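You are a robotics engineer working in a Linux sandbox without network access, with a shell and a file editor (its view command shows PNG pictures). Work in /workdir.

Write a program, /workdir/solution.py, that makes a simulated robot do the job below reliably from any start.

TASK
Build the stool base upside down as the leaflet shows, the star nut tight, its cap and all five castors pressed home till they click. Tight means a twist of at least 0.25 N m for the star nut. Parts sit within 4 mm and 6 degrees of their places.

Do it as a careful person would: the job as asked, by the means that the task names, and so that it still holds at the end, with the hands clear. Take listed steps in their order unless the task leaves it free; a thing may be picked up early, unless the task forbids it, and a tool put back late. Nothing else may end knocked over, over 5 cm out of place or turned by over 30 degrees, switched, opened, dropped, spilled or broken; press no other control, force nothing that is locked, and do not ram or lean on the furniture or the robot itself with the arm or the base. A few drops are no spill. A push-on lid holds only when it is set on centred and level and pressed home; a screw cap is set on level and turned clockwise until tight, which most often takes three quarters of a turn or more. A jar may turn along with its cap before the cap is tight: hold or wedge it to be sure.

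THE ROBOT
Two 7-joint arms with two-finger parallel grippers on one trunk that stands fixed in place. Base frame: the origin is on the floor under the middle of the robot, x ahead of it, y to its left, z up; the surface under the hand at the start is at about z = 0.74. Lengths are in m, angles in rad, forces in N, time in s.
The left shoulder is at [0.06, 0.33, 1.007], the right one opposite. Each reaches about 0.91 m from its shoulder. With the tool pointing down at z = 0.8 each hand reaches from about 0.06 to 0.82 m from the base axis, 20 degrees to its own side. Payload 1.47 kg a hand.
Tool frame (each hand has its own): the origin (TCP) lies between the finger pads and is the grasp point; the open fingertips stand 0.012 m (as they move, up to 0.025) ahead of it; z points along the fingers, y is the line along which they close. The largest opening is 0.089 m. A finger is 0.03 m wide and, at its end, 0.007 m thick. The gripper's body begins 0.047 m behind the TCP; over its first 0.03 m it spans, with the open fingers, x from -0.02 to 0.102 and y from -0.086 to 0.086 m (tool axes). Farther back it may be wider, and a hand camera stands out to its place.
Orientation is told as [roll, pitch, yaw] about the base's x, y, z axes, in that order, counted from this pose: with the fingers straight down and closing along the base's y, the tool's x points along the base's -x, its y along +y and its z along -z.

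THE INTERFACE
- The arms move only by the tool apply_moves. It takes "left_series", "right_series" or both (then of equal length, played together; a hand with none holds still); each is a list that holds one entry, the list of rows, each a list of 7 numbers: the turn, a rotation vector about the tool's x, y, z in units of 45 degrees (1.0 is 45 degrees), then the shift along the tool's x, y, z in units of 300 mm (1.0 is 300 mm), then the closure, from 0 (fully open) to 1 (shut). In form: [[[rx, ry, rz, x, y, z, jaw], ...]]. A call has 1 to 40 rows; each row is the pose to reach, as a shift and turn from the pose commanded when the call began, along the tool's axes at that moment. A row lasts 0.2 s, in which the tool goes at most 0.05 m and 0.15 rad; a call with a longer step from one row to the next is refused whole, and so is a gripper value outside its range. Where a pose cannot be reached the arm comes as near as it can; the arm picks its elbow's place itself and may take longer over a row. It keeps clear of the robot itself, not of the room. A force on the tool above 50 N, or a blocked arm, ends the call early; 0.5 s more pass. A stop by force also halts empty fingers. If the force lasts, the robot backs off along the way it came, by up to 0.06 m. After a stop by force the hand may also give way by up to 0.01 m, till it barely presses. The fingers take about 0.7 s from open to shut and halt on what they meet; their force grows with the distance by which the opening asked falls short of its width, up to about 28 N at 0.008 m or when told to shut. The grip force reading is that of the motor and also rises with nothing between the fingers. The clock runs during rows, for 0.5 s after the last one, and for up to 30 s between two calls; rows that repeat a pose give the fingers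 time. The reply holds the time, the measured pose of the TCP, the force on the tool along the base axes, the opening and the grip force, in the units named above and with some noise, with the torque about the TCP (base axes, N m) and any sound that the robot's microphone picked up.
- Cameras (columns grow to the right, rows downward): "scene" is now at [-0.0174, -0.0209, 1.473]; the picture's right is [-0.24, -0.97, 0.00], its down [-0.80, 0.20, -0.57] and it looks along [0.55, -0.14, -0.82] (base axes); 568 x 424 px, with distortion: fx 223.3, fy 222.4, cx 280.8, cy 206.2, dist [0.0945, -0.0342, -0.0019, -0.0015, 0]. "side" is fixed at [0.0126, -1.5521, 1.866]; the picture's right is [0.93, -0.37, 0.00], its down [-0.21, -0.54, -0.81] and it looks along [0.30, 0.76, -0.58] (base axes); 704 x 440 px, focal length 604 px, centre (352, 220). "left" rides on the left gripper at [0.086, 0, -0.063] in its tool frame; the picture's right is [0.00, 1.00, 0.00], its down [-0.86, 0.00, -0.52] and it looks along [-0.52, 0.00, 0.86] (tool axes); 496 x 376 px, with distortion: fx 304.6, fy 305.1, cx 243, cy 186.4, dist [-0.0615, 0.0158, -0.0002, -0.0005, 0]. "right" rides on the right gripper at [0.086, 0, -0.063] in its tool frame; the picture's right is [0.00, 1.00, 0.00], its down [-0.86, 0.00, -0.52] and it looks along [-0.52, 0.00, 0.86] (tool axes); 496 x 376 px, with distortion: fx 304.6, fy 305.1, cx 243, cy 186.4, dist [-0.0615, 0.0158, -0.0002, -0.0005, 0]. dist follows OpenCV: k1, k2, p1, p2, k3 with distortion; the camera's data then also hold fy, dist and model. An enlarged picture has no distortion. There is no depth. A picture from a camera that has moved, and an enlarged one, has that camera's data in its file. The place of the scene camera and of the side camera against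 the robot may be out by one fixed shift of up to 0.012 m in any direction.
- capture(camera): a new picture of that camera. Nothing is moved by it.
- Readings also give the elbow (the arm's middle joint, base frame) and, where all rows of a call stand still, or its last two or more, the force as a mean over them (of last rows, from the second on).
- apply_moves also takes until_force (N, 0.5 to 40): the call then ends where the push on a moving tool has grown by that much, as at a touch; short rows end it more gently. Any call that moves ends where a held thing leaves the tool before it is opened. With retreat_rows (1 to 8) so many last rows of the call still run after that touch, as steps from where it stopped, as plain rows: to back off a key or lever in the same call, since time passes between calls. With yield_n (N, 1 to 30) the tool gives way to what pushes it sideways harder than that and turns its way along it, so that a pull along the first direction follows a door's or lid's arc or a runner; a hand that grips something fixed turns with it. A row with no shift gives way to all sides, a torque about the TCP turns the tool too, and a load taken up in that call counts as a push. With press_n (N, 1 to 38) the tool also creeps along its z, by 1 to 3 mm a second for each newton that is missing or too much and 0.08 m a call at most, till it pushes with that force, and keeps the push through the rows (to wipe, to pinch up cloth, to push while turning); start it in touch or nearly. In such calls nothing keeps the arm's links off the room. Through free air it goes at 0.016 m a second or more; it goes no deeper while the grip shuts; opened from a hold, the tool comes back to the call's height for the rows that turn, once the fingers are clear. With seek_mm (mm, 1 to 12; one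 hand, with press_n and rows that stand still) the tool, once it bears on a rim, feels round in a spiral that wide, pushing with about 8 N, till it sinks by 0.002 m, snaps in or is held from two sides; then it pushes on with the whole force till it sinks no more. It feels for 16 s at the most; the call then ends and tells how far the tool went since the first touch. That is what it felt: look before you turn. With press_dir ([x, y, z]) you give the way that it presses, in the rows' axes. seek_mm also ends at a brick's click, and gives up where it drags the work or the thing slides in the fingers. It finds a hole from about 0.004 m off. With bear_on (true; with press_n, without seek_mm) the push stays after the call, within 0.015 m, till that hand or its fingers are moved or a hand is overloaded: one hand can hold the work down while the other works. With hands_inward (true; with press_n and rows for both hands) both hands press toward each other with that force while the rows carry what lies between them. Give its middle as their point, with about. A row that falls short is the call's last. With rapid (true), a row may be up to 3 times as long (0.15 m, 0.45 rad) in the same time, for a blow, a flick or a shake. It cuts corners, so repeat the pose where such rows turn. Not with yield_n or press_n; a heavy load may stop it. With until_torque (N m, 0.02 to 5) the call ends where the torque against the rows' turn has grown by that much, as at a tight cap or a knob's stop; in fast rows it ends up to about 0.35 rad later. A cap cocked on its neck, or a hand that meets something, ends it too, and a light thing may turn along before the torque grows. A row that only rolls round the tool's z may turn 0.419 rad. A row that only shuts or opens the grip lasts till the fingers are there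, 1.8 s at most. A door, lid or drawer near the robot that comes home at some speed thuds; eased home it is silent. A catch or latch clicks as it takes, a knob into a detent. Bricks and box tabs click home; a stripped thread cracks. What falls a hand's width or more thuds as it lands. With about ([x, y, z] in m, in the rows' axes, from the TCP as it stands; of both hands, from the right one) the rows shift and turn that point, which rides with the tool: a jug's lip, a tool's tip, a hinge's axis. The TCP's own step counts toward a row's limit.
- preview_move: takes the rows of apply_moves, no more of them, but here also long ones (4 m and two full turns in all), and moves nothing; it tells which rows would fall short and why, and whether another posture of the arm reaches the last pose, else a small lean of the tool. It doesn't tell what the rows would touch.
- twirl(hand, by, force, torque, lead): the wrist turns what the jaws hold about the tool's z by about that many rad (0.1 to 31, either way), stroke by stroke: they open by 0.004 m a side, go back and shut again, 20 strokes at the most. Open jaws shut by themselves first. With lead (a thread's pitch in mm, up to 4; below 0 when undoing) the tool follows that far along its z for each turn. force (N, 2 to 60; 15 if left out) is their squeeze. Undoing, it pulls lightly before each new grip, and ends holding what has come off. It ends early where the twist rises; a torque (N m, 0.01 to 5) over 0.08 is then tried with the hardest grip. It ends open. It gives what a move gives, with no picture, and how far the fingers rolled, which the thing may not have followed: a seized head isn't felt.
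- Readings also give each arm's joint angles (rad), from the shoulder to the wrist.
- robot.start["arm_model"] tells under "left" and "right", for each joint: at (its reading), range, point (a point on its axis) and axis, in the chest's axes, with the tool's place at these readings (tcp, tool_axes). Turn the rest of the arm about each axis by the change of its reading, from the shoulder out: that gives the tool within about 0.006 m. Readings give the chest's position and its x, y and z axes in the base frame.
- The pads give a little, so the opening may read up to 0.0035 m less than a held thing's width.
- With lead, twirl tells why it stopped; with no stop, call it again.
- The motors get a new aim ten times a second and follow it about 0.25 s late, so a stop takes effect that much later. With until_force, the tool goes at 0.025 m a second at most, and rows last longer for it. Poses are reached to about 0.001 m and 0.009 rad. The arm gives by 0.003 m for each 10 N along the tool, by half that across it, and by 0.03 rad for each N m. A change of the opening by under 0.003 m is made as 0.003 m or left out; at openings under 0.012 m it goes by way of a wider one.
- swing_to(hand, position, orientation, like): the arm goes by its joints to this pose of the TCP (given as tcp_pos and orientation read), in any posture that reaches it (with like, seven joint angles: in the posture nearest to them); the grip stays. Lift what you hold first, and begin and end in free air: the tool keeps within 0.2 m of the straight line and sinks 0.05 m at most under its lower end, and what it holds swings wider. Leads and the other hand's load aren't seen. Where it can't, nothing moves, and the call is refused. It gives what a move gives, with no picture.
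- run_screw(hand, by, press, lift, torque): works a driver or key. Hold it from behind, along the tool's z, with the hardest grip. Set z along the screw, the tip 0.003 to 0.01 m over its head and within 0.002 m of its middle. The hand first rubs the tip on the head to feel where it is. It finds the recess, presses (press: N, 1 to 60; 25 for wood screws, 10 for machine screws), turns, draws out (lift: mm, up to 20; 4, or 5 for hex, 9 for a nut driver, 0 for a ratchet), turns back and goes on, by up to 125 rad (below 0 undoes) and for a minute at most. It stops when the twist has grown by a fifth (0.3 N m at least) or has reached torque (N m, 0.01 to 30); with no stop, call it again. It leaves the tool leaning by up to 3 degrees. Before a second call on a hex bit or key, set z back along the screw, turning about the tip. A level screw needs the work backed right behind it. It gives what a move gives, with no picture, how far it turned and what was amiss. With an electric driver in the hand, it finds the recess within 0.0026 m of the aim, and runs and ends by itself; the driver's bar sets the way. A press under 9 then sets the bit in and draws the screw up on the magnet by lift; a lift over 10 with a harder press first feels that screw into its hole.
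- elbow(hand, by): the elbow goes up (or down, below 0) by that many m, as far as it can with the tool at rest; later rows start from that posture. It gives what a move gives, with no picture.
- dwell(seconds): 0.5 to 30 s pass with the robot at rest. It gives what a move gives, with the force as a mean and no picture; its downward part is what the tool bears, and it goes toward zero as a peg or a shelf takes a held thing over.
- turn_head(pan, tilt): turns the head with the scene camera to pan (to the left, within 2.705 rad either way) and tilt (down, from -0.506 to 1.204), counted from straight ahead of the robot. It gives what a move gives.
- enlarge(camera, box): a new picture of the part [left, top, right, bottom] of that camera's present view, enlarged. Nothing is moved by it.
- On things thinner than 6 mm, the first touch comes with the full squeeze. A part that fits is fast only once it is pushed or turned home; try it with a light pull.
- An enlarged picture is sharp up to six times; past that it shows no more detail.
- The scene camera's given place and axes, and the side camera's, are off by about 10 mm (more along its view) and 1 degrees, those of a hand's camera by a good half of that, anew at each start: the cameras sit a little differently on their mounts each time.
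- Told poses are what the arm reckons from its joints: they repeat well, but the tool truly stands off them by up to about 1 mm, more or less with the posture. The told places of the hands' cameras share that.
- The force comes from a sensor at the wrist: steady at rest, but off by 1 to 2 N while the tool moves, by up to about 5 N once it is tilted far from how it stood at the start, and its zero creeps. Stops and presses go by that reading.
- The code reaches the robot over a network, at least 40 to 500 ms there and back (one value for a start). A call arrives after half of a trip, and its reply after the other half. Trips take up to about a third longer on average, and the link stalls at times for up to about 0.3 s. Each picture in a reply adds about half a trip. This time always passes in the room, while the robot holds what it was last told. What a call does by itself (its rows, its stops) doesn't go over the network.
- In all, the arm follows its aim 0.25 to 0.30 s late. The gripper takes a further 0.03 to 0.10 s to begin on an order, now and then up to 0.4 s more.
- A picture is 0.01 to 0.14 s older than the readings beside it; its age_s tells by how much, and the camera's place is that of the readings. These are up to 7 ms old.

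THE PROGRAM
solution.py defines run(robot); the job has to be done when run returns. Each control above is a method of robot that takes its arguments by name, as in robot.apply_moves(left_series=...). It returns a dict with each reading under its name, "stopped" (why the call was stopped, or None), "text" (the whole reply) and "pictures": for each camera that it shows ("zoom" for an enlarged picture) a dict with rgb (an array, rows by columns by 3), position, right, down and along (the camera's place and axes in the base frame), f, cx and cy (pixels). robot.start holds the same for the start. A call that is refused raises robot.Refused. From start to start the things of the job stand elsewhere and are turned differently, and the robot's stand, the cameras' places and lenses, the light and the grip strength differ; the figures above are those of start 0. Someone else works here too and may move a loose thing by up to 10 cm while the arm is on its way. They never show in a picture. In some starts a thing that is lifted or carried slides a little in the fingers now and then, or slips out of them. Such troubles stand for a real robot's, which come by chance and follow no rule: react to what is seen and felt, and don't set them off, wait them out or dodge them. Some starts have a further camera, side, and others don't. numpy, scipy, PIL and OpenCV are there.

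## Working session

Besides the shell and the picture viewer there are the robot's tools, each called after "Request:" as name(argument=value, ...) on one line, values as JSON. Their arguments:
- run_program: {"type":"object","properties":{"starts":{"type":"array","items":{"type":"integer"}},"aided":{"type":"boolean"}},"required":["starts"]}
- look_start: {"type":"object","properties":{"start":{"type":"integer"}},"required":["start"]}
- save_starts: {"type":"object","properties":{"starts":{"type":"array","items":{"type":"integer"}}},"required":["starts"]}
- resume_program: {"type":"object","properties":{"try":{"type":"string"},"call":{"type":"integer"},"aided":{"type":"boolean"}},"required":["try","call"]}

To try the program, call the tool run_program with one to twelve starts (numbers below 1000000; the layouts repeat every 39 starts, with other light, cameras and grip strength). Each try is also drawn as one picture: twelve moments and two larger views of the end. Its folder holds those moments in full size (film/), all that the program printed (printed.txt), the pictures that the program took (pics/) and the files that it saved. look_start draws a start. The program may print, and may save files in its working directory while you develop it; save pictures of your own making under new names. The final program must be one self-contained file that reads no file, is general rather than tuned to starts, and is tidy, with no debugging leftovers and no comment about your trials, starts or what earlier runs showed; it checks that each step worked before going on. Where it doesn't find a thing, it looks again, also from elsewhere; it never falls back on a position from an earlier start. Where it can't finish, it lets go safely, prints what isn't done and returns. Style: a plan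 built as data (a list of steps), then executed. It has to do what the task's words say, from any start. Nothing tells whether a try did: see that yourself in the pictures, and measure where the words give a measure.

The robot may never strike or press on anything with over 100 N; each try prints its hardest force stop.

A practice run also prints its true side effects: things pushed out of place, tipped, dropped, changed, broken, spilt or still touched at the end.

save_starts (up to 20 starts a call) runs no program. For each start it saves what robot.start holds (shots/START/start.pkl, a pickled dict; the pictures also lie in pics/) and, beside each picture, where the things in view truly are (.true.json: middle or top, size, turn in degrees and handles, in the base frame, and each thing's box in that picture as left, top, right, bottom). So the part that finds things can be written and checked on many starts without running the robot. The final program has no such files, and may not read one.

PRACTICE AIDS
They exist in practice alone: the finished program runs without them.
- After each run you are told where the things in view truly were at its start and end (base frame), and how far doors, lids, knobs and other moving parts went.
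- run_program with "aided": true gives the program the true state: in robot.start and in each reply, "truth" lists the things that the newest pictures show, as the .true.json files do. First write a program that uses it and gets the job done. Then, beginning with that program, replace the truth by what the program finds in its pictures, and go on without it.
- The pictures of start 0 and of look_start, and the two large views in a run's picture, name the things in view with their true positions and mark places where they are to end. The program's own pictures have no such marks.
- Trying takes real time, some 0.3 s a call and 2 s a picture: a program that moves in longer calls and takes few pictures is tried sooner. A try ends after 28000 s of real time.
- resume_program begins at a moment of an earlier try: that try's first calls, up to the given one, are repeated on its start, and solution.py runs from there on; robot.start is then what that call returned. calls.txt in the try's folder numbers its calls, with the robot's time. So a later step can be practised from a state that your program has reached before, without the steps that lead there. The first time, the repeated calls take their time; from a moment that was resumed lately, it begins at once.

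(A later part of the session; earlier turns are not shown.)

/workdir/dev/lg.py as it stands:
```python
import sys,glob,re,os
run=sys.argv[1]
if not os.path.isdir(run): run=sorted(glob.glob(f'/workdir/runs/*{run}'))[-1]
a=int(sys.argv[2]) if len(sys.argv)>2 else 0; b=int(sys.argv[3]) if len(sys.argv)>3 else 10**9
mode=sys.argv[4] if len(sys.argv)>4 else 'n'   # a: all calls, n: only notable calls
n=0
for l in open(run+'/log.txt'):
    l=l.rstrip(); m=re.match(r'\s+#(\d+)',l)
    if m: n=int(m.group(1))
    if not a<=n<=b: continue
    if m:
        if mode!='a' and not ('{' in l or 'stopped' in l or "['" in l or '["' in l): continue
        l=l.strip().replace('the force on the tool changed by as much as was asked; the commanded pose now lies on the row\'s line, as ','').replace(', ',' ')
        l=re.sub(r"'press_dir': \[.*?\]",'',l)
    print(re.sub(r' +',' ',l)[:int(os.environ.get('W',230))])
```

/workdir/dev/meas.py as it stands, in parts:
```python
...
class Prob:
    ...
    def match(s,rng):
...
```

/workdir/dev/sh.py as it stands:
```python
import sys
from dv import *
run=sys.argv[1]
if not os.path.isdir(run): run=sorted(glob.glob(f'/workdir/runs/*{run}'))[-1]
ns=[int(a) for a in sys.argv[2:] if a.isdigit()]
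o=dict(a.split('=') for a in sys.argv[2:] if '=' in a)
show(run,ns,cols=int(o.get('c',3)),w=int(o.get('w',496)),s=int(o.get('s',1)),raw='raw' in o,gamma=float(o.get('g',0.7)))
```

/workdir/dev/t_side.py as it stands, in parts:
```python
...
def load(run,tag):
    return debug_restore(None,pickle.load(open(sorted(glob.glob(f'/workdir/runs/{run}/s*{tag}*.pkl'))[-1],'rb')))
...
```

```bash
cd /workdir/dev; grep "TROUBLE\|^aside\|^pick\|^examine\|^   leaning" /workdir/runs/023_start265/log.txt | cut -c1-150 | head -120
```

```text
examine castor [ 0.3663 -0.1633  0.7636] 90 0.7315
   leaning [ 0.3661 -0.1632  0.7641] 90 0.7374 0.0006615
aside castor [ 0.3663 -0.1633  0.7636] -> [ 0.38   -0.546   0.7704] 90
pick castor right cost -0.1218 lean 9.944e-05 89.99 slope -1.006e-06 open 0.065 [0.     0.     0.0055]
pick hub right cost 0.02325 lean 0 0 slope 0 open 0.024 [0.     0.     0.0704]
examine hub [ 0.5002 -0.0301  0.7778] 0 0.8083
   leaning [ 0.5002 -0.0301  0.7777] 0 0.8082 0.0001862
pick leg left cost 0.1319 lean 0.001087 0.0008954 slope -1.893e-05 open 0.04394 [-0.015   0.      0.0396]
examine leg [0.5496 0.3034 0.7591] 0 0.6791
   leaning [0.5497 0.3032 0.7595] 0 0.6808 0.0005001
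pick leg left cost 0.3828 lean 0.0003605 0.003199 slope -6.131e-06 open 0.04394 [-0.015   0.      0.0396]
TROUBLE drop the five legs into the hub the leg slipped out of the fingers 
pick leg left cost 0.2984 lean 0.00362 0.001233 slope -6.317e-05 open 0.04394 [-0.015   0.      0.0396]
examine leg [0.4893 0.351  0.7592] 0 0.7118
   leaning [0.4894 0.3507 0.7598] 0 0.7198 0.000903
pick leg left cost 0.3325 lean 0.001362 0.008953 slope -2.373e-05 open 0.04394 [-0.015   0.      0.0396]
TROUBLE drop the five legs into the hub the leg slipped out of the fingers 
examine leg [0.571  0.0906 0.7554] 90 0.3773
   leaning [0.5527 0.1099 0.7753] 161 0.653 0.06674
aside leg [0.5527 0.1099 0.7753] -> [0.428  0.306  0.7698] 121
pick leg left cost 1.501 lean 16.55 171.2 slope -0.2849 open 0.04394 [0.0138 0.     0.0035]
examine leg [0.4396 0.2995 0.7558] 90 0.655
   leaning [0.4388 0.2999 0.7552] 89 0.7042 0.002533
aside leg [0.4396 0.2995 0.7558] -> [0.428  0.306  0.7702] 31
pick leg left cost 0.459 lean 0.002781 90 slope 4.851e-05 open 0.04675 [ 0.015  -0.0164  0.0275]
examine leg [0.433  0.3145 0.7591] 0 0.6666
   leaning [0.4333 0.3144 0.7598] 0 0.6675 0.000711
pick leg left cost 0.3325 lean 0.001391 0.003247 slope -2.423e-05 open 0.04394 [-0.015   0.      0.0396]
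examine leg [0.5894 0.3003 0.7557] 90 0.673
   leaning [0.5897 0.2999 0.7554] 90 0.6856 0.001266
examine leg [0.6209 0.3094 0.7592] 0 0.6648
   leaning [0.6206 0.3098 0.7599] 0 0.6769 0.00103
examine cap [0.6861 0.2721 0.754 ] 180 0.6099
   leaning [0.6865 0.2714 0.7539] 6 0.8374 0.01308
aside cap [0.6865 0.2714 0.7539] -> [0.508  0.272  0.7458] 0
pick cap left cost 1.458 lean 8.751 15 slope 0.0169 open 0.032 [ 0.0101 -0.      0.0272]
examine cap [0.5077 0.2731 0.7459] 0 0.8114
   leaning [0.508  0.2729 0.7465] 2 0.8427 0.0009672
aside cap [0.5077 0.2731 0.7459] -> [0.508  0.274  0.7458] 0
pick cap left cost 0.5355 lean 0.003559 0 slope 4.098e-06 open 0.032 [0.     0.     0.0259]
examine cap [0.5085 0.2732 0.7458] 0 0.8206
   leaning [0.5085 0.2735 0.746 ] 2 0.8533 0.0005802
aside cap [0.5085 0.2732 0.7458] -> [0.508  0.274  0.7458] 0
pick cap left cost 0.5354 lean 0.004016 0 slope 1.192e-05 open 0.032 [0.     0.     0.0259]
examine cap [0.5075 0.2733 0.7459] 0 0.8318
   leaning [0.5076 0.2732 0.7463] 2 0.8455 0.0007663
aside cap [0.5075 0.2733 0.7459] -> [0.508  0.274  0.7458] 0
pick cap left cost 0.5354 lean 0.00366 0 slope 5.3e-06 open 0.032 [0.     0.     0.0259]
examine cap [0.509  0.2739 0.7459] 0 0.8062
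   leaning [0.5092 0.2742 0.7463] 3 0.8538 0.0009924
aside cap [0.509  0.2739 0.7459] -> [0.508  0.274  0.7458] 0
pick cap left cost 0.5356 lean 0.00405 0 slope 3.085e-06 open 0.032 [0.     0.     0.0259]
examine cap [0.5079 0.2737 0.7458] 0 0.8129
   leaning [0.508  0.2739 0.7461] 1 0.8219 0.0004944
aside cap [0.5079 0.2737 0.7458] -> [0.508  0.274  0.7458] 0
pick cap left cost 0.5348 lean 0.004371 0 slope -5.319e-06 open 0.032 [0.     0.     0.0259]
examine cap [0.51   0.2753 0.7458] 0 0.8038
   leaning [0.5101 0.2755 0.7463] 4 0.8517 0.0009966
aside cap [0.51   0.2753 0.7458] -> [0.508  0.276  0.7458] 0
pick cap left cost 0.5367 lean 0.00353 0 slope -6.565e-06 open 0.032 [0.     0.     0.0259]
examine cap [0.5076 0.2755 0.7459] 0 0.8221
   leaning [0.5075 0.2752 0.7467] 3 0.8367 0.001285
aside cap [0.5076 0.2755 0.7459] -> [0.508  0.276  0.7458] 0
pick cap left cost 0.5351 lean 0.004461 0 slope 6.265e-06 open 0.032 [0.     0.     0.0259]
examine cap [0.5077 0.2762 0.7458] 0 0.829
   leaning [0.5077 0.276  0.7461] 2 0.8427 0.0005861
aside cap [0.5077 0.2762 0.7458] -> [0.508  0.276  0.7458] 0
pick cap left cost 0.5349 lean 0.00487 0 slope -6.912e-06 open 0.032 [0.     0.     0.0259]
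examine cap [0.5081 0.2769 0.7458] 0 0.7963
   leaning [0.5082 0.2772 0.7462] 2 0.8266 0.0007146
aside cap [0.5081 0.2769 0.7458] -> [0.508  0.276  0.7458] 0
pick cap left cost 0.5355 lean 0.00505 0 slope -1.217e-05 open 0.032 [0.     0.     0.0259]
examine cap [0.5083 0.276  0.7458] 0 0.7975
   leaning [0.5084 0.2763 0.7463] 3 0.841 0.00089
aside cap [0.5083 0.276  0.7458] -> [0.508  0.276  0.7458] 0
pick cap left cost 0.5348 lean 0.00387 0 slope 9.273e-06 open 0.032 [0.     0.     0.0259]
examine cap [0.5087 0.2757 0.7458] 0 0.8219
   leaning [0.5087 0.2759 0.7461] 2 0.835 0.000668
aside cap [0.5087 0.2757 0.7458] -> [0.508  0.276  0.7458] 0
pick cap left cost 0.5352 lean 0.00332 0 slope 8.649e-06 open 0.032 [0.     0.     0.0259]
examine cap [0.5084 0.2766 0.7459] 0 0.7969
   leaning [0.5085 0.2769 0.7463] 3 0.8501 0.0009528
aside cap [0.5084 0.2766 0.7459] -> [0.508  0.276  0.7458] 0
pick cap left cost 0.5353 lean 0.004973 0 slope 9.489e-06 open 0.032 [0.     0.     0.0259]
examine cap [0.5078 0.2751 0.7459] 0 0.8048
   leaning [0.5077 0.2748 0.7463] 2 0.8448 0.0007508
aside cap [0.5078 0.2751 0.7459] -> [0.508  0.276  0.7458] 0
pick cap left cost 0.5355 lean 0.004977 0 slope 4.423e-06 open 0.032 [0.     0.     0.0259]
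examine cap [0.5093 0.2756 0.7458] 0 0.8081
   leaning [0.5094 0.2758 0.746 ] 3 0.8463 0.0006278
aside cap [0.5093 0.2756 0.7458] -> [0.508  0.276  0.7458] 0
pick cap left cost 0.5359 lean 0.004404 0 slope 1.124e-05 open 0.032 [0.     0.     0.0259]
examine cap [0.5095 0.2758 0.7459] 0 0.8122
   leaning [0.5096 0.2761 0.7465] 2 0.8422 0.00102
aside cap [0.5095 0.2758 0.7459] -> [0.508  0.276  0.7458] 0
pick cap left cost 0.5361 lean 0.003963 0 slope 8.131e-06 open 0.032 [0.     0.     0.0259]
examine cap [0.509  0.277  0.7458] 0 0.7984
   leaning [0.509  0.2771 0.7458] 2 0.8183 0.000268
aside cap [0.509  0.277  0.7458] -> [0.508  0.276  0.7458] 0
pick cap left cost 0.536 lean 0.004878 0 slope 1.57e-05 open 0.032 [0.     0.     0.0259]
examine cap [0.5085 0.2755 0.7458] 0 0.8041
   leaning [0.5086 0.2758 0.7462] 2 0.8501 0.0007037
aside cap [0.5085 0.2755 0.7458] -> [0.508  0.276  0.7458] 0
pick cap left cost 0.5352 lean 0.004111 0 slope -3.557e-06 open 0.032 [0.     0.     0.0259]
examine cap [0.5093 0.2757 0.7458] 0 0.7973
   leaning [0.5094 0.2759 0.746 ] 3 0.8496 0.0006446
aside cap [0.5093 0.2757 0.7458] -> [0.508  0.276  0.7458] 0
pick cap left cost 0.5359 lean 0.00394 0 slope 7.054e-06 open 0.032 [0.     0.     0.0259]
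examine cap [0.5086 0.2756 0.7458] 0 0.8042
   leaning [0.5087 0.2759 0.7463] 2 0.8362 0.0007569
aside cap [0.5086 0.2756 0.7458] -> [0.508  0.276  0.7458] 0
pick cap left cost 0.5353 lean 0.004124 0 slope 1.208e-05 open 0.032 [0.     0.     0.0259]
examine cap [0.509  0.2759 0.7459] 0 0.7973
   leaning [0.5091 0.2761 0.7463] 2 0.8315 0.0007977
aside cap [0.509  0.2759 0.7459] -> [0.508  0.276  0.7458] 0
pick cap left cost 0.5355 lean 0.004181 0 slope 6.707e-06 open 0.032 [0.     0.     0.0259]
examine cap [0.5087 0.2765 0.7458] 0 0.794
   leaning [0.5087 0.2767 0.746 ] 3 0.8444 0.0006774
aside cap [0.5087 0.2765 0.7458] -> [0.508  0.276  0.7458] 0
pick cap left cost 0.5354 lean 0.004762 0 slope 1.142e-05 open 0.032 [0.     0.     0.0259]
```

```bash
cd /workdir/dev; python3 sh.py 023_start234 272 278 288 290 c=2 w=700 s=2; cp m.png m1.png; grep "^calibration\|^core\|^seat" /workdir/runs/023_start234/log.txt | cut -c1-200 | tail -32; grep -h "^seat washer\|^seat plate" /workdir/runs/02[0-3]_*/log.txt | python3 -c "
import sys,numpy as np
L=list(sys.stdin)
for k in ('washer','plate'):
  a=np.array([[float(x) for x in l.split('[')[1].split(']')[0].split()]+[float(l.split()[-1])] for l in L if k in l])
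  print(k,len(a),np.sort(a[:,2]).round(1))"
```

```text
calibration left [  5.4  -0.1 -10.2  -5.   -9.5   7.1] [ 0.4021 -0.0289  0.74  ] [0.1 0.3 0.1 0.4 0.2 0.2] [0.76 0.85 0.79 0.85 0.84 0.84]
core [ 0.75 -1.84 -0.38 -0.07 -0.09 -5.68] 0.8381
core [-0.02 -0.26 -0.33 -0.07 -0.06 -0.07] 0.8579
core [ 0.12  0.21 -0.18 -0.07 -0.05  0.01] 0.8669
seat leg [ 1.24 -0.55  2.31] 0.723 0.7692
core [-0.54  0.17  0.2   0.06 -0.11  2.77] 0.8866
core [-0.   -0.14 -0.03  0.   -0.02  1.07] 0.8779
core [-0.15  0.17 -0.04 -0.03 -0.06 -2.77] 0.8592
seat leg [ 1.02 -1.32  1.63] 0.8375 0.7316
core [ 1.48 -0.32  0.04  0.01  0.   -3.68] 0.8745
core [-0.35 -0.08 -0.03  0.08 -0.09  2.41] 0.8466
core [ 0.02  0.1   0.11  0.01 -0.01 -1.85] 0.8314
core [-0.05 -0.05 -0.09  0.12 -0.17  1.13] 0.8691
seat leg [1.09 0.9  2.6 ] 0.6805 0.7112
core [-0.75  0.85  0.01 -0.05 -0.01  6.02] 0.8976
core [ 0.04 -0.17  0.04 -0.02  0.03 -1.39] 0.851
core [-0.15  0.08 -0.1   0.01  0.09  0.32] 0.8404
seat leg [0.39 0.11 0.  ] 0.09159 0.807
core [ 1.16  0.26  0.13 -0.05 -0.05 -4.81] 0.8966
core [-0.23 -0.15  0.04 -0.02 -0.06  1.22] 0.9262
core [ 0.17  0.05  0.07 -0.01  0.   -6.14] 0.9392
seat leg [-0.12  1.3   2.33] 0.687 0.7523
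core [-1.13  0.16  0.44  0.16  0.01 12.69] 0.8725
core [-0.02 -0.02  0.39  0.14 -0.07 -1.86] 0.8924
core [ 0.1   0.03  0.31  0.12 -0.03  0.73] 0.8642
core [ 0.15  0.04  0.34  0.13 -0.04 -0.27] 0.8771
seat plate [ 0.76 -0.9  -0.54] 0.04428 0.682
core [ 2.08 -1.02 -0.41 -0.05 -0.06  0.  ] 0.6003
core [-0.8  -0.04 -0.43 -0.05 -0.04  0.  ] 0.688
core [-0.45  0.03 -0.28  0.04 -0.05 -0.  ] 0.6877
seat washer [1.98 0.85 4.12] 0.06866 0.743
seat washer [-0.77  2.28  3.35] 0.0888 0.8354
washer 66 [-2.4 -2.1 -1.   0.2  0.8  0.9  1.2  1.2  1.2  1.2  1.4  1.4  1.4  1.6
  1.7  1.7  1.8  1.8  1.8  1.9  2.   2.   2.1  2.2  2.2  2.2  2.3  2.4
  2.4  2.5  2.5  2.5  2.5  2.6  2.7  2.7  2.7  2.8  2.9  2.9  2.9  3.
  3.   3.1  3.2  3.2  3.2  3.3  3.3  3.3  3.4  3.4  3.5  3.6  3.6  3.8
  3.8  3.8  3.9  4.1  4.2  4.2  4.6  4.9  5.1  5.4]
plate 48 [-1.3 -1.2 -1.1 -1.  -1.  -0.9 -0.8 -0.7 -0.6 -0.6 -0.5 -0.5 -0.5 -0.5
 -0.5 -0.5 -0.5 -0.4 -0.4 -0.4 -0.4 -0.4 -0.3 -0.3 -0.3 -0.2 -0.2 -0.1
 -0.1 -0.   0.   0.1  0.3  0.3  0.3  0.4  0.4  0.4  0.4  0.6  0.6  0.6
  0.6  0.7  0.8  1.2  1.7  1.9]
```

View /workdir/dev/m1.png

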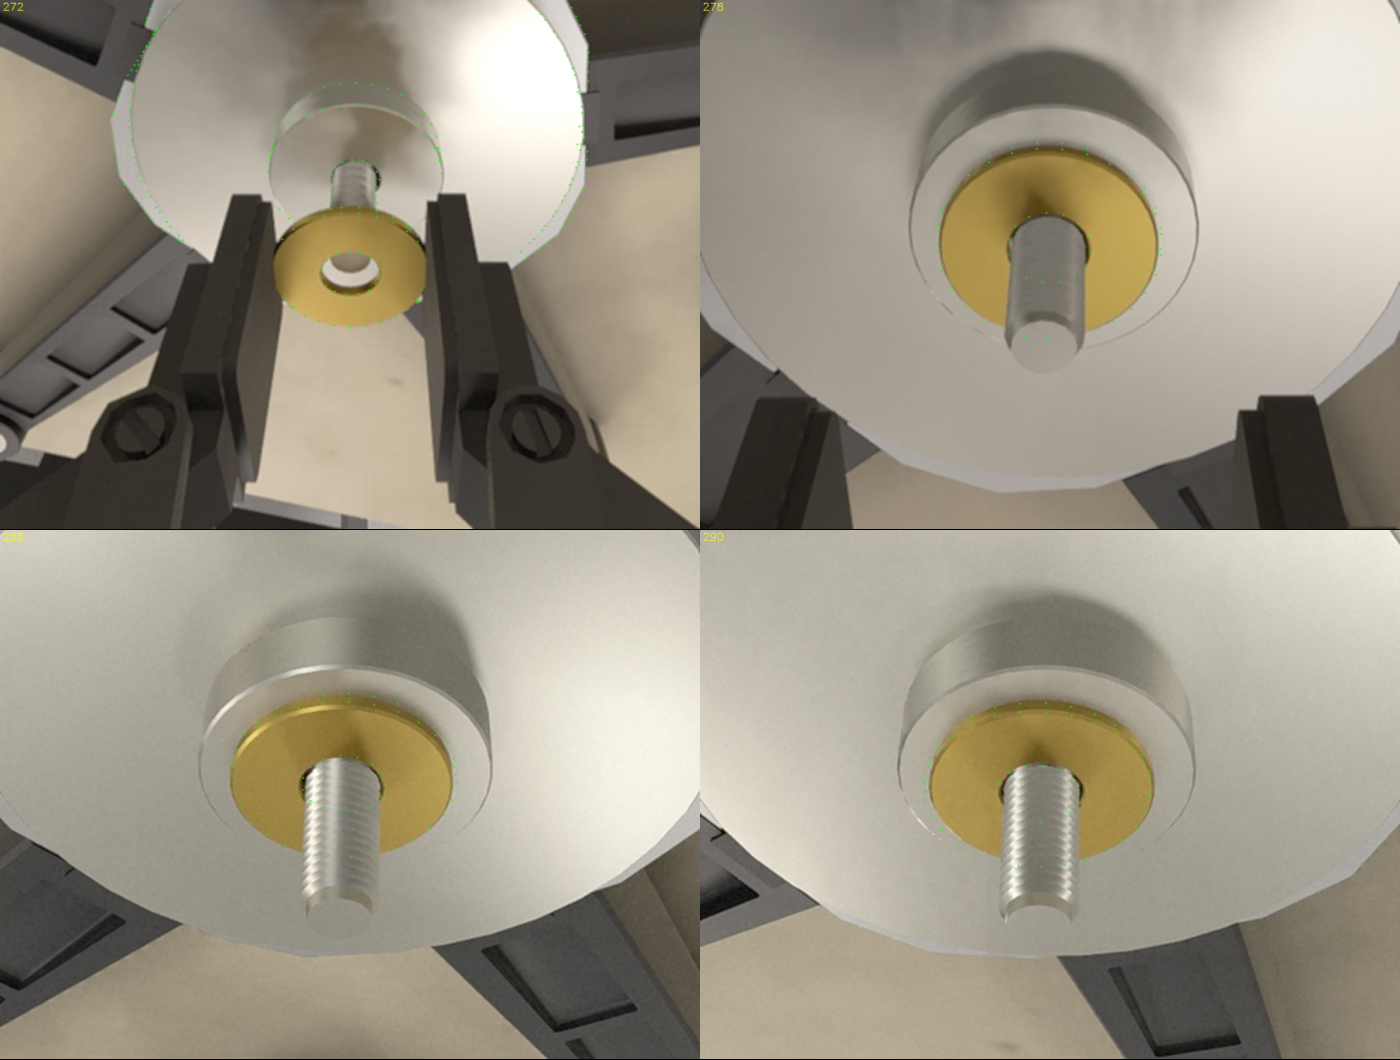

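```bash
cd /workdir/dev; grep -h -A2 "until_force': 3}.*gap 0.01[56]\|until_force': 3}.*gap 0 \|until_force': 3}.*gap 0.000" /workdir/runs/02[0-3]_*/log.txt | grep press_n | sed 's/  */ /g; s/.press_dir.: \[[^]]*\]//' | cut -c1-260 | awk '{print}' | head -40
```

```text
 #198 t=421.0 r apply {'press_n': 12, } [0.3942, -0.0566, 0.8024] F [-4.1, -4.6, 12.7] M [-0.15, -0.1, -0.06] gap 0 22.1 
 #344 t=685.1 l apply {'press_n': 12, } [0.5336, 0.0018, 0.8189] F [-3.2, 3.4, 11.3] M [0.03, 0.23, -0.03] gap 0.0168 2.3 
 #593 t=1079.6 l apply {'press_n': 12, } [0.4815, 0.0665, 0.8196] F [-2.5, 0.7, 11.4] M [0.18, 0.15, -0.02] gap 0.0164 0.7 
 #268 t=600.9 l apply {'press_n': 12, } [0.4721, 0.0977, 0.8187] F [-2.5, 1.5, 12.0] M [0.13, 0.01, 0.0] gap 0.0164 0.9 
 #273 t=516.6 r apply {'press_n': 12, } [0.5825, -0.0096, 0.8191] F [-0.6, -0.3, 10.5] M [-0.11, 0.17, -0.01] gap 0.0163 0.7 
 #323 t=590.1 r apply {'press_n': 12, } [0.5122, -0.0501, 0.8188] F [-2.9, -2.5, 11.1] M [-0.16, 0.14, 0.0] gap 0.0159 1.3 
 #262 t=442.4 r apply {'press_n': 12, } [0.5816, -0.0059, 0.8189] F [-1.7, -1.6, 10.4] M [-0.05, 0.16, -0.01] gap 0.0167 1.4 
 #324 t=663.6 r apply {'press_n': 12, } [0.5917, -0.0954, 0.8189] F [-3.6, -1.8, 11.6] M [0.02, 0.11, 0.01] gap 0.0166 0.8 
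 #277 t=557.2 r apply {'press_n': 12, } [0.5924, -0.0498, 0.8192] F [-4.2, -2.7, 12.3] M [-0.03, 0.15, 0.03] gap 0.0156 0.5 
 #351 t=809.6 r apply {'press_n': 12, } [0.5836, -0.0996, 0.819] F [-5.9, -2.0, 11.8] M [0.01, 0.16, 0.01] gap 0.0159 0.5 
 #179 t=424.6 r apply {'press_n': 12, } [0.3913, -0.0246, 0.8013] F [-3.1, -4.2, 11.7] M [-0.01, -0.07, 0.02] gap 0 21.9 
 #248 t=479.5 r apply {'press_n': 12, } [0.4748, -0.0398, 0.8189] F [-1.4, -0.1, 11.5] M [-0.14, 0.0, 0.0] gap 0.016 0 
 #304 t=678.2 r apply {'press_n': 12, } [0.5019, -0.0319, 0.8189] F [-3.8, -3.7, 12.3] M [-0.02, 0.09, 0.02] gap 0.0168 0.8 
 #284 t=571.3 r apply {'press_n': 12, } [0.5346, -0.0108, 0.8219] F [-0.4, -0.1, 0.9] M [-0.04, -0.01, -0.01] gap 0.0159 0.1 stopped in row 5 (right hand): the force on the tool passed its limit at 50 N (the readings are from after the stop); the commanded pos
 #258 t=503.5 r apply {'press_n': 12, } [0.5009, -0.0015, 0.8189] F [-2.8, -2.0, 11.8] M [-0.11, 0.15, -0.02] gap 0.0159 1.2 
 #314 t=668.7 r apply {'press_n': 12, } [0.5326, -0.0009, 0.8189] F [-4.0, -2.9, 12.4] M [-0.02, 0.12, 0.0] gap 0.016 1.1 
 #256 t=629.1 l apply {'press_n': 12, } [0.3911, 0.0747, 0.8012] F [-2.5, 3.5, 11.9] M [0.0, -0.09, 0.02] gap 0 21.5 
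 #397 t=944.5 l apply {'press_n': 12, } [0.4389, 0.0169, 0.8187] F [-1.7, 1.0, 11.2] M [0.16, 0.09, -0.02] gap 0.0165 0.1 
 #419 t=846.2 r apply {'press_n': 12, } [0.5233, -0.0087, 0.8189] F [-3.3, -1.9, 11.1] M [-0.12, 0.2, -0.01] gap 0.016 1 
 #691 t=1605.0 l apply {'press_n': 24, } [0.8004, 0.0715, 0.8507] F [-12.4, 2.5, 21.5] M [0.08, -0.2, 0.02] gap 0 22 
 #692 t=1607.5 l apply {'press_n': 38, } [0.8059, 0.0698, 0.8508] F [-5.4, -0.5, 0.9] M [0.14, -0.21, 0.11] gap 0 20.2 stopped in row 7 (left hand): the arm was blocked; the commanded pose is now the measured one ['stops so far: 1']
 #318 t=827.5 l apply {'press_n': 12, } [0.5337, 0.0977, 0.8186] F [-4.0, 2.3, 11.5] M [-0.01, 0.11, 0.04] gap 0.0164 1.5 
 #329 t=730.2 r apply {'press_n': 12, } [0.5218, -0.0209, 0.8191] F [-3.4, -3.3, 11.9] M [-0.09, 0.23, 0.04] gap 0.0167 1.6 
 #403 t=917.4 l apply {'press_n': 24, } [0.5272, 0.0052, 0.8447] F [-8.2, 6.6, 24.2] M [0.14, 0.21, 0.02] gap 0 22.1 
 #404 t=919.4 l apply {'press_n': 38, } [0.5296, 0.0031, 0.8446] F [-10.4, 8.0, 39.3] M [0.23, 0.24, 0.01] gap 0 22.2 
 #439 t=979.4 l apply {'press_n': 24, } [0.5309, 0.0024, 0.845] F [-8.4, 6.5, 24.1] M [0.14, 0.22, 0.01] gap 0 22.3 
 #440 t=981.3 l apply {'press_n': 38, } [0.5319, 0.0021, 0.8449] F [-13.5, 9.9, 38.1] M [0.23, 0.35, -0.01] gap 0 22.3 
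```

```bash
cd /workdir/dev; for r in 263 253 245 244; do echo == $r; grep -B22 "TROUBLE.*\(not seen in its\|did not go in\|base is not\)" /workdir/runs/023_start$r/log.txt | sed 's/  */ /g; s/.press_dir.: \[[^]]*\]//; s/the force on the tool changed by as much as was asked; the commanded pose now lies on the row.s line, as far along as the tool got/TOUCH/' | cut -c1-250 | grep -v "^plan\|^load"; done
```

```text
== 263
core [ 0.32 -0.79 0.12 0.12 -0.05 -0. ] 0.6568
line up [-0.46 -0.1 12.24] [-0.11 -0.06 -0. ]
 #364 t=849.9 l apply {'until_force': 7} [0.5214, 0.0086, 0.8513] F [0.4, 0.2, -1.3] M [-0.02, 0.06, 0.0] gap 0.0179 27.9 
 #365 look l [-0.2 -0.1 -0.3 -2.1 0.8 -0.5]
core [ 0.26 0.12 0.1 0.11 0.02 -0. ] 0.6474
line up [-0.04 -0.13 6.23] [-0.11 -0.06 0. ]
 #366 t=851.4 l apply {'until_force': 7} [0.5214, 0.0087, 0.8457] F [0.4, 0.2, -1.4] M [-0.03, 0.06, 0.01] gap 0.0179 28.1 
 #367 look l [ 0.4 0.2 -0.1 5.5 -2.8 0. ]
core [-0.45 0.04 0. 0.01 0.06 -0. ] 0.6531
line up [ 0.17 -0.01 0.14] [ 0.29 0.22 -0. ]
 #368 t=853.3 l apply {'until_force': 4} [0.5221, 0.0091, 0.8371] F [0.1, 0.7, -0.9] M [-0.02, 0.02, 0.0] gap 0.0179 27.8 stopped in row 6 (left hand): TOUCH 
short [0.5428 1.1964 1.1419]
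 #369 t=855.1 l apply {'press_n': 18, } [0.5237, 0.0076, 0.8357] F [-5.3, 5.4, 17.9] M [0.05, 0.2, 0.0] gap 0.0179 27.6 ['heard: snap']
short -0.0002576
 #370 t=856.9 l apply {'press_n': 2, } [0.5237, 0.0076, 0.8357] F [2.3, 0.0, 1.9] M [-0.09, -0.02, 0.01] gap 0.0179 27.7 
 #371 t=858.3 l apply [0.522, 0.0083, 0.8324] F [0.7, -0.2, 0.8] M [-0.03, 0.05, 0.0] gap 0.0269 0.1 
 #372 t=859.7 l apply [0.5213, 0.0091, 0.882] F [0.2, 0.3, -1.7] M [-0.04, 0.03, 0.0] gap 0.0269 0 
 #373 look l [ 0.2 -0. 0.4 -0.4 -1.4 -0.6]
seat cap [ 1.9 -2.95 2.74] 0.08369 0.8577
TROUBLE press the cap home the cap is not seen in its place 
--
seat cap [ 2.23 -1.75 1.07] 0.07545 0.8195
found castor [ 0.4019 -0.1611 0.7637] 1.17 0.56 90
found castor [ 0.6146 -0.1994 0.7638] 1.15 0.59 90
found castor [ 0.6361 -0.4075 0.764 ] 1.14 0.61 90
found castor [ 0.3605 -0.0786 0.7634] 1.16 0.64 90
found castor [ 0.5606 -0.5005 0.7639] 1.09 0.57 90
found castor [0.9805 0.6254 0.7635] 0.42 0.14 90
found castor [0.3432 0.6184 0.7635] 0.6 0.33 90
STATE 399 press_the_cap_ho real 2089
 #400 t=910.6 l swing [0.5242, 0.007, 0.8759] F [-0.2, 0.5, -2.0] M [-0.07, -0.05, -0.01] gap 0.0889 0.1 
 #401 t=912.2 l apply [0.5247, 0.0063, 0.8767] F [0.0, 0.4, -1.9] M [-0.05, 0.0, 0.01] gap 0 22.3 
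 #402 t=915.4 l apply {'until_force': 3} [0.5243, 0.0065, 0.8453] F [0.0, 0.5, -1.1] M [-0.06, 0.02, 0.01] gap 0 22.6 stopped in row 13 (left hand): TOUCH 
 #403 t=917.4 l apply {'press_n': 24, } [0.5272, 0.0052, 0.8447] F [-8.2, 6.6, 24.2] M [0.14, 0.21, 0.02] gap 0 22.1 
 #404 t=919.4 l apply {'press_n': 38, } [0.5296, 0.0031, 0.8446] F [-10.4, 8.0, 39.3] M [0.23, 0.24, 0.01] gap 0 22.2 
 #405 t=921.0 l apply [0.5248, 0.0056, 0.8572] F [0.3, 0.4, -1.9] M [-0.06, 0.05, 0.01] gap 0 22.8 
 #406 t=922.4 l apply [0.5302, 0.0031, 0.8842] F [0.1, 0.3, -2.1] M [-0.03, 0.0, 0.01] gap 0 22.8 
 #407 t=924.0 l apply [0.5297, 0.0035, 0.8845] F [0.1, 0.2, -2.0] M [-0.02, 0.01, 0.01] gap 0.0889 0.1 
 #408 t=926.1 l swing [0.5444, 0.0415, 0.8932] F [-0.2, 0.5, -1.8] M [-0.18, 0.04, 0.05] gap 0.0889 0 
 #409 look l [ 0. -1. 0.1 -1.6 -1.2 -0.1]
 #410 t=927.9 l swing [0.5109, -0.0166, 0.8995] F [0.4, 0.2, -2.0] M [0.05, 0.02, 0.03] gap 0.0889 0 
 #411 look l [ 0.9 -0.7 -0.4 -1.1 -0.5 0.7]
seat cap [ 4.47 -2.7 0.37] 0.078 0.8521
TROUBLE press the cap home the cap is not seen in its place 
== 253
 #651 t=1532.4 r apply {'until_force': 7} [0.8, 0.056, 0.8289] F [-0.2, 0.6, -0.9] M [-0.01, -0.04, -0.03] gap 0.0508 27.5 
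 #652 look r [-0. -0.1 0. 3.3 1. -3.8]
leg [-1.2 0.73 1.02 -0.02 -0. 0.01] [0.462]
line up [ 1.57 -0.88 -1.12] [0.05 0.29 0. ]
 #653 t=1533.9 r apply {'until_force': 7} [0.7991, 0.0568, 0.8292] F [-0.4, 0.4, -1.3] M [0.03, -0.08, -0.04] gap 0.0508 27.6 
 #654 look r [-0.1 -0. 0.5 3.5 1. -3.5]
leg [ 0. -0. 0.21 -0.02 -0. 0.01] [0.4447]
line up [ 0.46 0.13 -0.54] [ 0.06 0.28 -0. ]
 #655 t=1536.2 r apply {'until_force': 4} [0.7995, 0.0556, 0.8181] F [0.8, 0.5, -1.4] M [0.02, -0.15, -0.06] gap 0.0508 27.5 stopped in row 8 (right hand): TOUCH 
short [ 0.1352 -0.4074 10.2291]
 #656 t=1538.1 r apply {'press_n': 18, } [0.8034, 0.0628, 0.8079] F [-8.1, -3.4, 13.1] M [-0.05, 0.22, 0.12] gap 0.0505 26.9 
short 5.816e-05
 #657 t=1539.9 r apply {'press_n': 28, } [0.8083, 0.0664, 0.8063] F [-11.6, -5.2, 23.6] M [0.19, 0.25, 0.24] gap 0.0505 26.4 ['heard: snap']
short -0.001524
 #658 t=1541.7 r apply {'press_n': 2, } [0.8055, 0.0629, 0.8063] F [5.4, 2.4, 4.2] M [0.4, -0.37, -0.17] gap 0.0505 27 
 #659 t=1543.6 r apply [0.8055, 0.063, 0.8063] F [-0.2, 0.1, -0.3] M [0.03, -0.03, -0.01] gap 0.0591 0 
 #660 t=1545.0 r apply [0.8027, 0.0616, 0.8488] F [-1.0, 0.4, -0.2] M [0.0, -0.11, -0.09] gap 0.0591 0.1 
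 #661 t=1545.8 r apply [0.8066, 0.0628, 0.8568] F [-0.3, 0.0, -0.1] M [0.04, -0.06, -0.01] gap 0.0591 0.2 
 #662 look r [-1.1 -0.9 -0.2 0.1 3.7 1.7]
seat castor [ 0.34 -1.57 0.13] 0.02091 0.3586
TROUBLE press the five castors home the castor is not seen in its place 
== 245
 #251 t=524.7 l apply {'until_force': 7} [0.6002, -0.0783, 0.8271] F [-0.3, 0.9, 1.1] M [-0.07, 0.05, 0.0] gap 0.0301 28.5 stopped in row 3 (left hand): TOUCH 
 #252 look l [-0.3 0.8 -0.1 0.9 1.8 -0. ]
core [-0.05 -0.05 0.03 -0.04 -0.09 0.61] 0.9403
line up [ 0.3 -0.33 14.93] [-0. -0.34 0.02]
 #253 t=526.1 l apply {'until_force': 7} [0.601, -0.0786, 0.8271] F [0.4, 0.9, 0.4] M [-0.15, 0.07, 0.0] gap 0.0301 27.5 stopped in row 3 (left hand): TOUCH 
 #254 look l [-0.5 0.5 0.1 0.5 1.2 -0.3]
core [ 0.02 -0.23 0. -0.03 -0.06 -0.81] 0.9355
line up [ 1.04 -0.82 14.74] [ 0.02 -0.38 0.09]
 #255 t=527.6 l apply {'until_force': 7} [0.6008, -0.0783, 0.8271] F [-0.3, 1.4, 1.3] M [-0.09, 0.06, 0.0] gap 0.0301 27.9 stopped in row 3 (left hand): TOUCH 
 #256 look l [-0.6 0.6 0.1 1.2 1. 0.4]
core [ 0.08 -0.08 -0.04 -0.02 -0.07 0.24] 0.9374
line up [ 0.89 -0.44 14.78] [ 0.09 -0.39 0.03]
 #257 t=529.1 l apply {'until_force': 7} [0.6007, -0.0779, 0.8272] F [-0.4, 0.8, 1.0] M [-0.03, 0.07, 0.01] gap 0.0301 28.5 stopped in row 3 (left hand): TOUCH 
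 #258 t=530.3 l apply {'until_force': 4} [0.6009, -0.0781, 0.8272] F [0.6, 0.5, 0.5] M [-0.08, 0.04, 0.0] gap 0.0301 28 stopped in row 3 (left hand): TOUCH 
short [-0.1003 -0.2868 48.3248]
 #259 t=547.5 l apply {'press_n': 12, , 'seek_mm': 4} [0.6014, -0.0784, 0.8271] F [-0.6, 0.4, 7.0] M [-0.06, 0.07, 0.01] gap 0.0301 27.7 ['the left tool went since the first touch: [0.0004, 0.0, -0.0001]']
 #260 t=548.8 l apply {'until_force': 4} [0.6016, -0.0776, 0.8271] F [0.1, 0.7, 0.5] M [-0.16, 0.02, 0.0] gap 0.0301 27.9 stopped in row 3 (left hand): TOUCH 
short [ 0.6966 0.4277 48.355 ]
 #261 t=549.8 l apply [0.6011, -0.0766, 0.8269] F [0.4, 0.5, 2.4] M [-0.1, -0.01, 0.0] gap 0.0301 27.8 
TROUBLE drop the five legs into the hub the leg did not go in 
== 244
core [-0.38 0.02 0.01 0.01 0. 2.42] 0.9314
line up [0.2 0.07 6.4 ] [ 0.31 -0.08 -0.14]
 #185 t=452.6 l apply {'until_force': 7} [0.3599, 0.1198, 0.8087] F [-0.5, -0.7, -1.3] M [0.15, 0.0, 0.0] gap 0.0281 27.9 
 #186 look l [ 0.2 -0.2 0.6 7.3 -0.1 2.7]
core [ 0.32 -0.03 -0. 0. 0. 0.33] 0.9354
line up [-0.09 -0.49 -0.54] [ 0.24 -0.01 -0.06]
 #187 t=454.8 l apply {'until_force': 7} [0.3602, 0.1201, 0.8093] F [-0.2, -0.8, -1.3] M [0.14, 0.0, 0.02] gap 0.0281 27.6 
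 #188 look l [ 0.3 0.3 -0.2 -4.2 -0.2 0.9]
core [-0.22 0.04 0.01 0. 0. -1.86] 0.9328
line up [-0.09 -0.47 0.15] [ 0.24 -0.01 0.06]
 #189 t=457.4 l apply {'until_force': 4} [0.3598, 0.1206, 0.8056] F [-0.1, -0.3, -1.1] M [0.04, 0.01, 0.0] gap 0.0281 27.8 stopped in row 5 (left hand): TOUCH 
short [ 0.1838 0.2744 30.3586]
 #190 t=476.3 l apply {'press_n': 12, , 'seek_mm': 4} [0.3524, 0.1206, 0.7765] F [-3.7, -3.8, 8.9] M [-0.2, 0.05, -0.18] gap 0.0281 27.6 ['the left tool went since the first touch: [-0.0074, 0.0, -0.0043]']
 #191 t=477.7 l apply {'until_force': 4} [0.3527, 0.1213, 0.7765] F [-0.9, -2.8, 0.5] M [-0.03, -0.03, -0.2] gap 0.0281 28.1 stopped in row 2 (left hand): TOUCH 
short [-12.1714 -3.4268 1.3593]
 #192 t=480.7 l apply [0.3523, 0.1229, 0.8214] F [-0.1, -0.4, -0.8] M [0.09, 0.01, 0.01] gap 0.0281 27.3 
 #193 look l [-0.1 0.6 0.3 -0.9 -0.6 -0.3]
core [ 1.86 -0.9 0. -0.01 -0. -16.26] 0.1123
TROUBLE drop the five legs into the hub the base is not where it was seen 
```

```bash
cd /workdir/dev; cat > t_press.py <<'E'
import glob,re,pickle,sys
import numpy as np
np.set_printoptions(precision=2,suppress=True,linewidth=200)
rows=[]
for run in sorted(glob.glob('/workdir/runs/'+(sys.argv[1] if len(sys.argv)>1 else '02[0-3]')+'_*')):
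    look=None;prev=None;name=None
    for l in open(run+'/log.txt'):
        if l.startswith('pick'): name=l.split()[1]
        m=re.match(r'\s+#(\d+) look',l)
        if m: look=int(m.group(1));continue
        m=re.match(r"\s+#(\d+) t=\S+ (\w) \w+ (\{.*\})? ?\[([^\]]*)\] F \[([^\]]*)\]",l)
        if not m: continue
        p=np.array(eval(m.group(4)));F=np.array(eval(m.group(5)));o=eval(m.group(3)) if m.group(3) else {}
        if o.get('press_n',0)>=18 and 'seek_mm' not in o and 'stopped' not in l and prev is not None:
            z=pickle.load(open(f'{run}/v{look:04d}.pkl','rb'))['picture']
            tz=np.array(z['along'])*0.8557+np.array(z['down'])*-0.5175
            sh=np.array([0.06,0.33 if m.group(2)=='l' else -0.33,1.007]);d=sh-p;r=np.hypot(*d[:2]);inw=d[:2]/r
            rows.append((name,o['press_n'],inw,d[2]/r,tz,F,p-prev,'snap' in l or 'click' in l,r))
        if 'press_n' not in o: prev=p
for name in ('cap','castor'):
  for n in (18,28,38):
    R=[r for r in rows if r[0]==name and r[1]==n]
    if len(R)<2: continue
    rad=np.array([r[5][:2]@r[2]/r[5][2] for r in R]);mv=np.array([r[6][:2]@r[2] for r in R])*1000
    A=np.vstack([np.column_stack([r[2]*r[3],r[2],r[4][:2]*-r[4][2]]) for r in R]);b=np.concatenate([r[5][:2]/r[5][2] for r in R]);c=np.concatenate([r[6][:2]*1000 for r in R])
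    k=np.linalg.lstsq(A,b,rcond=None)[0];k2=np.linalg.lstsq(A,c,rcond=None)[0]
    print(name,n,len(R),'clicked',sum(r[7] for r in R),'Fz',np.mean([r[5][2] for r in R]).round(1),'radial ratio',np.percentile(rad,[5,50,95]),'moved in mm',np.percentile(mv,[5,50,95]),'| coef',k,'resid',np.std(b-A@k).round(2),'| move coef',k2,np.std(c-A@k2).round(2))
E
python3 t_press.py
```

```text
cap 18 39 clicked 39 Fz 17.9 radial ratio [0.4  0.48 0.54] moved in mm [-1.72 -0.75  0.06] | coef [ 0.08  0.45 -0.13] resid 0.05 | move coef [ 7.9  -3.31  2.49] 0.38
cap 38 2 clicked 0 Fz 38.7 radial ratio [0.34 0.39 0.43] moved in mm [-6.17 -5.04 -3.91] | coef [-60.93  17.63   0.05] resid 0.0 | move coef [-1443.44   403.35     1.84] 0.16
castor 18 217 clicked 63 Fz 17.1 radial ratio [0.01 0.26 0.58] moved in mm [-3.78 -0.35  0.36] | coef [-0.66  0.58 -0.33] resid 0.08 | move coef [ 3.99 -2.79  2.09] 0.8
castor 28 154 clicked 154 Fz 26.7 radial ratio [0.05 0.32 0.48] moved in mm [-8.51 -1.84  0.4 ] | coef [-0.53  0.49 -0.29] resid 0.06 | move coef [12.2  -7.44  4.44] 1.45
```

```bash
cd /workdir/dev; python3 sh.py 023_start245 240 252 256 c=2 w=600; cp m.png m1.png; python3 sh.py 023_start253 652 654 662 c=3 w=500; cp m.png m2.png; W=200 python3 lg.py 023_start245 222 252 n | cut -c1-200
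```

```text
load [ 0.96 0.49 -0.64 2.09 1.74 2.71] 0.7306 0.3967
carry 0.105 0
load [ 0.07 0.04 -0.23 -1.43 0.56 -0.2 ] 0.7878 0.7673
core [-0.8 0.66 0.01 -0.02 -0.07 -0.2 ] 0.9356
line up [ 1.75 -0.09 11.77] [-0.08 0.01 -0.05]
#227 t=471.8 l apply {'until_force': 7} [0.6014 -0.0774 0.8272] F [0.0 1.0 0.7] M [-0.06 0.05 -0.01] gap 0.0301 28.2 stopped in row 4 (left hand): far along as the tool got
load [ 0. 0. -0. -0. 0. -0.] 0.8171 0.7971
core [ 0.17 -0.28 -0.03 -0.02 -0.04 0.12] 0.9316
line up [ 1.56 0.28 15.05] [-0.04 -0.12 -0.03]
#229 t=473.3 l apply {'until_force': 7} [0.6017 -0.0779 0.8272] F [-0.5 0.7 0.5] M [-0.04 0.04 -0.01] gap 0.0301 27.7 stopped in row 3 (left hand): far along as the tool got
load [-0. 0. -0. -0. -0. -0.] 0.8019 0.7819
core [-0.06 0.08 0.01 -0.03 -0.08 0.25] 0.9355
line up [ 1.87 -0.18 15.13] [-0.07 -0.1 -0.05]
#231 t=474.7 l apply {'until_force': 7} [0.6018 -0.0782 0.8271] F [-0.4 0.9 0.5] M [-0.07 0.05 -0.01] gap 0.0301 27.6 stopped in row 3 (left hand): far along as the tool got
load [ 0. 0. 0. -0. 0. -0.] 0.7968 0.7768
core [-0.1 -0.14 0.06 -0.04 -0.08 -0.18] 0.9367
line up [ 1.87 -0.3 15.16] [-0.07 -0.09 -0.03]
#233 t=476.2 l apply {'until_force': 7} [0.6016 -0.0781 0.8271] F [-0.2 0.8 0.6] M [-0.08 0.04 -0.01] gap 0.0301 27.8 stopped in row 3 (left hand): far along as the tool got
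#234 t=477.4 l apply {'until_force': 4} [0.6017 -0.0782 0.8271] F [0.2 0.6 0.1] M [-0.12 0.02 -0.01] gap 0.0301 28.7 stopped in row 3 (left hand): far along as the tool got
short [ 1.1572 -0.6 47.9242]
#235 t=494.6 l apply {'press_n': 12 'seek_mm': 4} [0.6021 -0.0783 0.827] F [0.0 -0.6 7.1] M [-0.1 0.11 -0.01] gap 0.0301 28 ['the left tool went since the first touch: [0.0002 0.0 0.0]']
#236 t=495.9 l apply {'until_force': 4} [0.6015 -0.0772 0.8272] F [0.3 0.2 0.9] M [-0.1 0.02 -0.01] gap 0.0301 27.8 stopped in row 3 (left hand): far along as the tool got
short [ 0.9987 0.4497 48.0242]
load [ 0.07 0.04 -0.09 0.35 -3.93 0.04] 0.7895 0.7651
core [ 0.19 0.35 0.01 -0.08 0.03 -0.21] 0.9312
line up [1.7 0.71 8.66] [-0.12 -0.53 -0.07]
#239 t=498.2 l apply {'until_force': 7} [0.6019 -0.0774 0.8272] F [-0.1 0.6 0.2] M [-0.07 0.03 -0.01] gap 0.0301 27.7 stopped in row 3 (left hand): far along as the tool got
load [ 0. -0. 0. -0. -0. -0.] 0.813 0.793
core [-0.09 -0.19 -0.01 -0.01 -0.07 0.32] 0.9282
line up [ 1.83 0.56 15.03] [ 0. -0.16 -0.05]
#241 t=499.7 l apply {'until_force': 7} [0.6019 -0.0776 0.8272] F [-0.3 0.6 0.6] M [-0.07 0.05 -0.02] gap 0.0301 27.6 stopped in row 3 (left hand): far along as the tool got
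load [-0. 0. 0. 0. -0. -0.] 0.8215 0.8015
core [ 0.06 0.02 -0.01 -0.02 -0.08 1.44] 0.9303
line up [ 1.82 0.25 15.04] [-0.01 -0.15 -0.14]
#243 t=501.1 l apply {'until_force': 7} [0.6019 -0.078 0.8272] F [-0.5 1.2 1.0] M [-0.13 0.07 -0.01] gap 0.0301 28.1 stopped in row 3 (left hand): far along as the tool got
load [ 0. 0. -0. -0. 0. 0.] 0.8071 0.7871
core [ 0.01 -0.07 -0.03 -0.02 -0.07 0.07] 0.9403
line up [ 2.03 0.02 15.06] [-0.02 -0.12 -0.14]
#245 t=502.6 l apply {'until_force': 7} [0.6017 -0.0776 0.8272] F [-0.3 1.1 0.7] M [-0.09 0.04 -0.01] gap 0.0301 27.6 stopped in row 3 (left hand): far along as the tool got
#246 t=503.8 l apply {'until_force': 4} [0.602 -0.0779 0.8272] F [0.4 0.6 0.3] M [-0.11 0.02 -0.01] gap 0.0301 27.7 stopped in row 3 (left hand): far along as the tool got
short [ 1.4469 -0.4898 47.8872]
#247 t=521.0 l apply {'press_n': 12 'seek_mm': 4} [0.6018 -0.0779 0.8271] F [1.8 1.2 7.1] M [-0.03 0.0 -0.01] gap 0.0301 27.7 ['the left tool went since the first touch: [-0.0003 0.0001 -0.0001]']
#248 t=522.3 l apply {'until_force': 4} [0.6007 -0.0779 0.8272] F [1.0 0.8 1.0] M [-0.07 0.06 -0.01] gap 0.0301 27.9 stopped in row 3 (left hand): far along as the tool got
short [ 0.2919 -0.3169 47.8873]
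load [ 0.07 0.01 -0.07 -0.63 -3.16 0.58] 0.7945 0.7727
core [-0.12 0. 0.07 -0.05 -0.09 -1.63] 0.937
line up [ 0.14 -0.22 8.95] [-0.04 -0.29 0.26]
#251 t=524.7 l apply {'until_force': 7} [0.6002 -0.0783 0.8271] F [-0.3 0.9 1.1] M [-0.07 0.05 0.0] gap 0.0301 28.5 stopped in row 3 (left hand): far along as the tool got
load [ 0. 0. 0. -0. 0. 0.] 0.8076 0.7876
core [-0.05 -0.05 0.03 -0.04 -0.09 0.61] 0.9403
line up [ 0.3 -0.33 14.93] [-0. -0.34 0.02]
```

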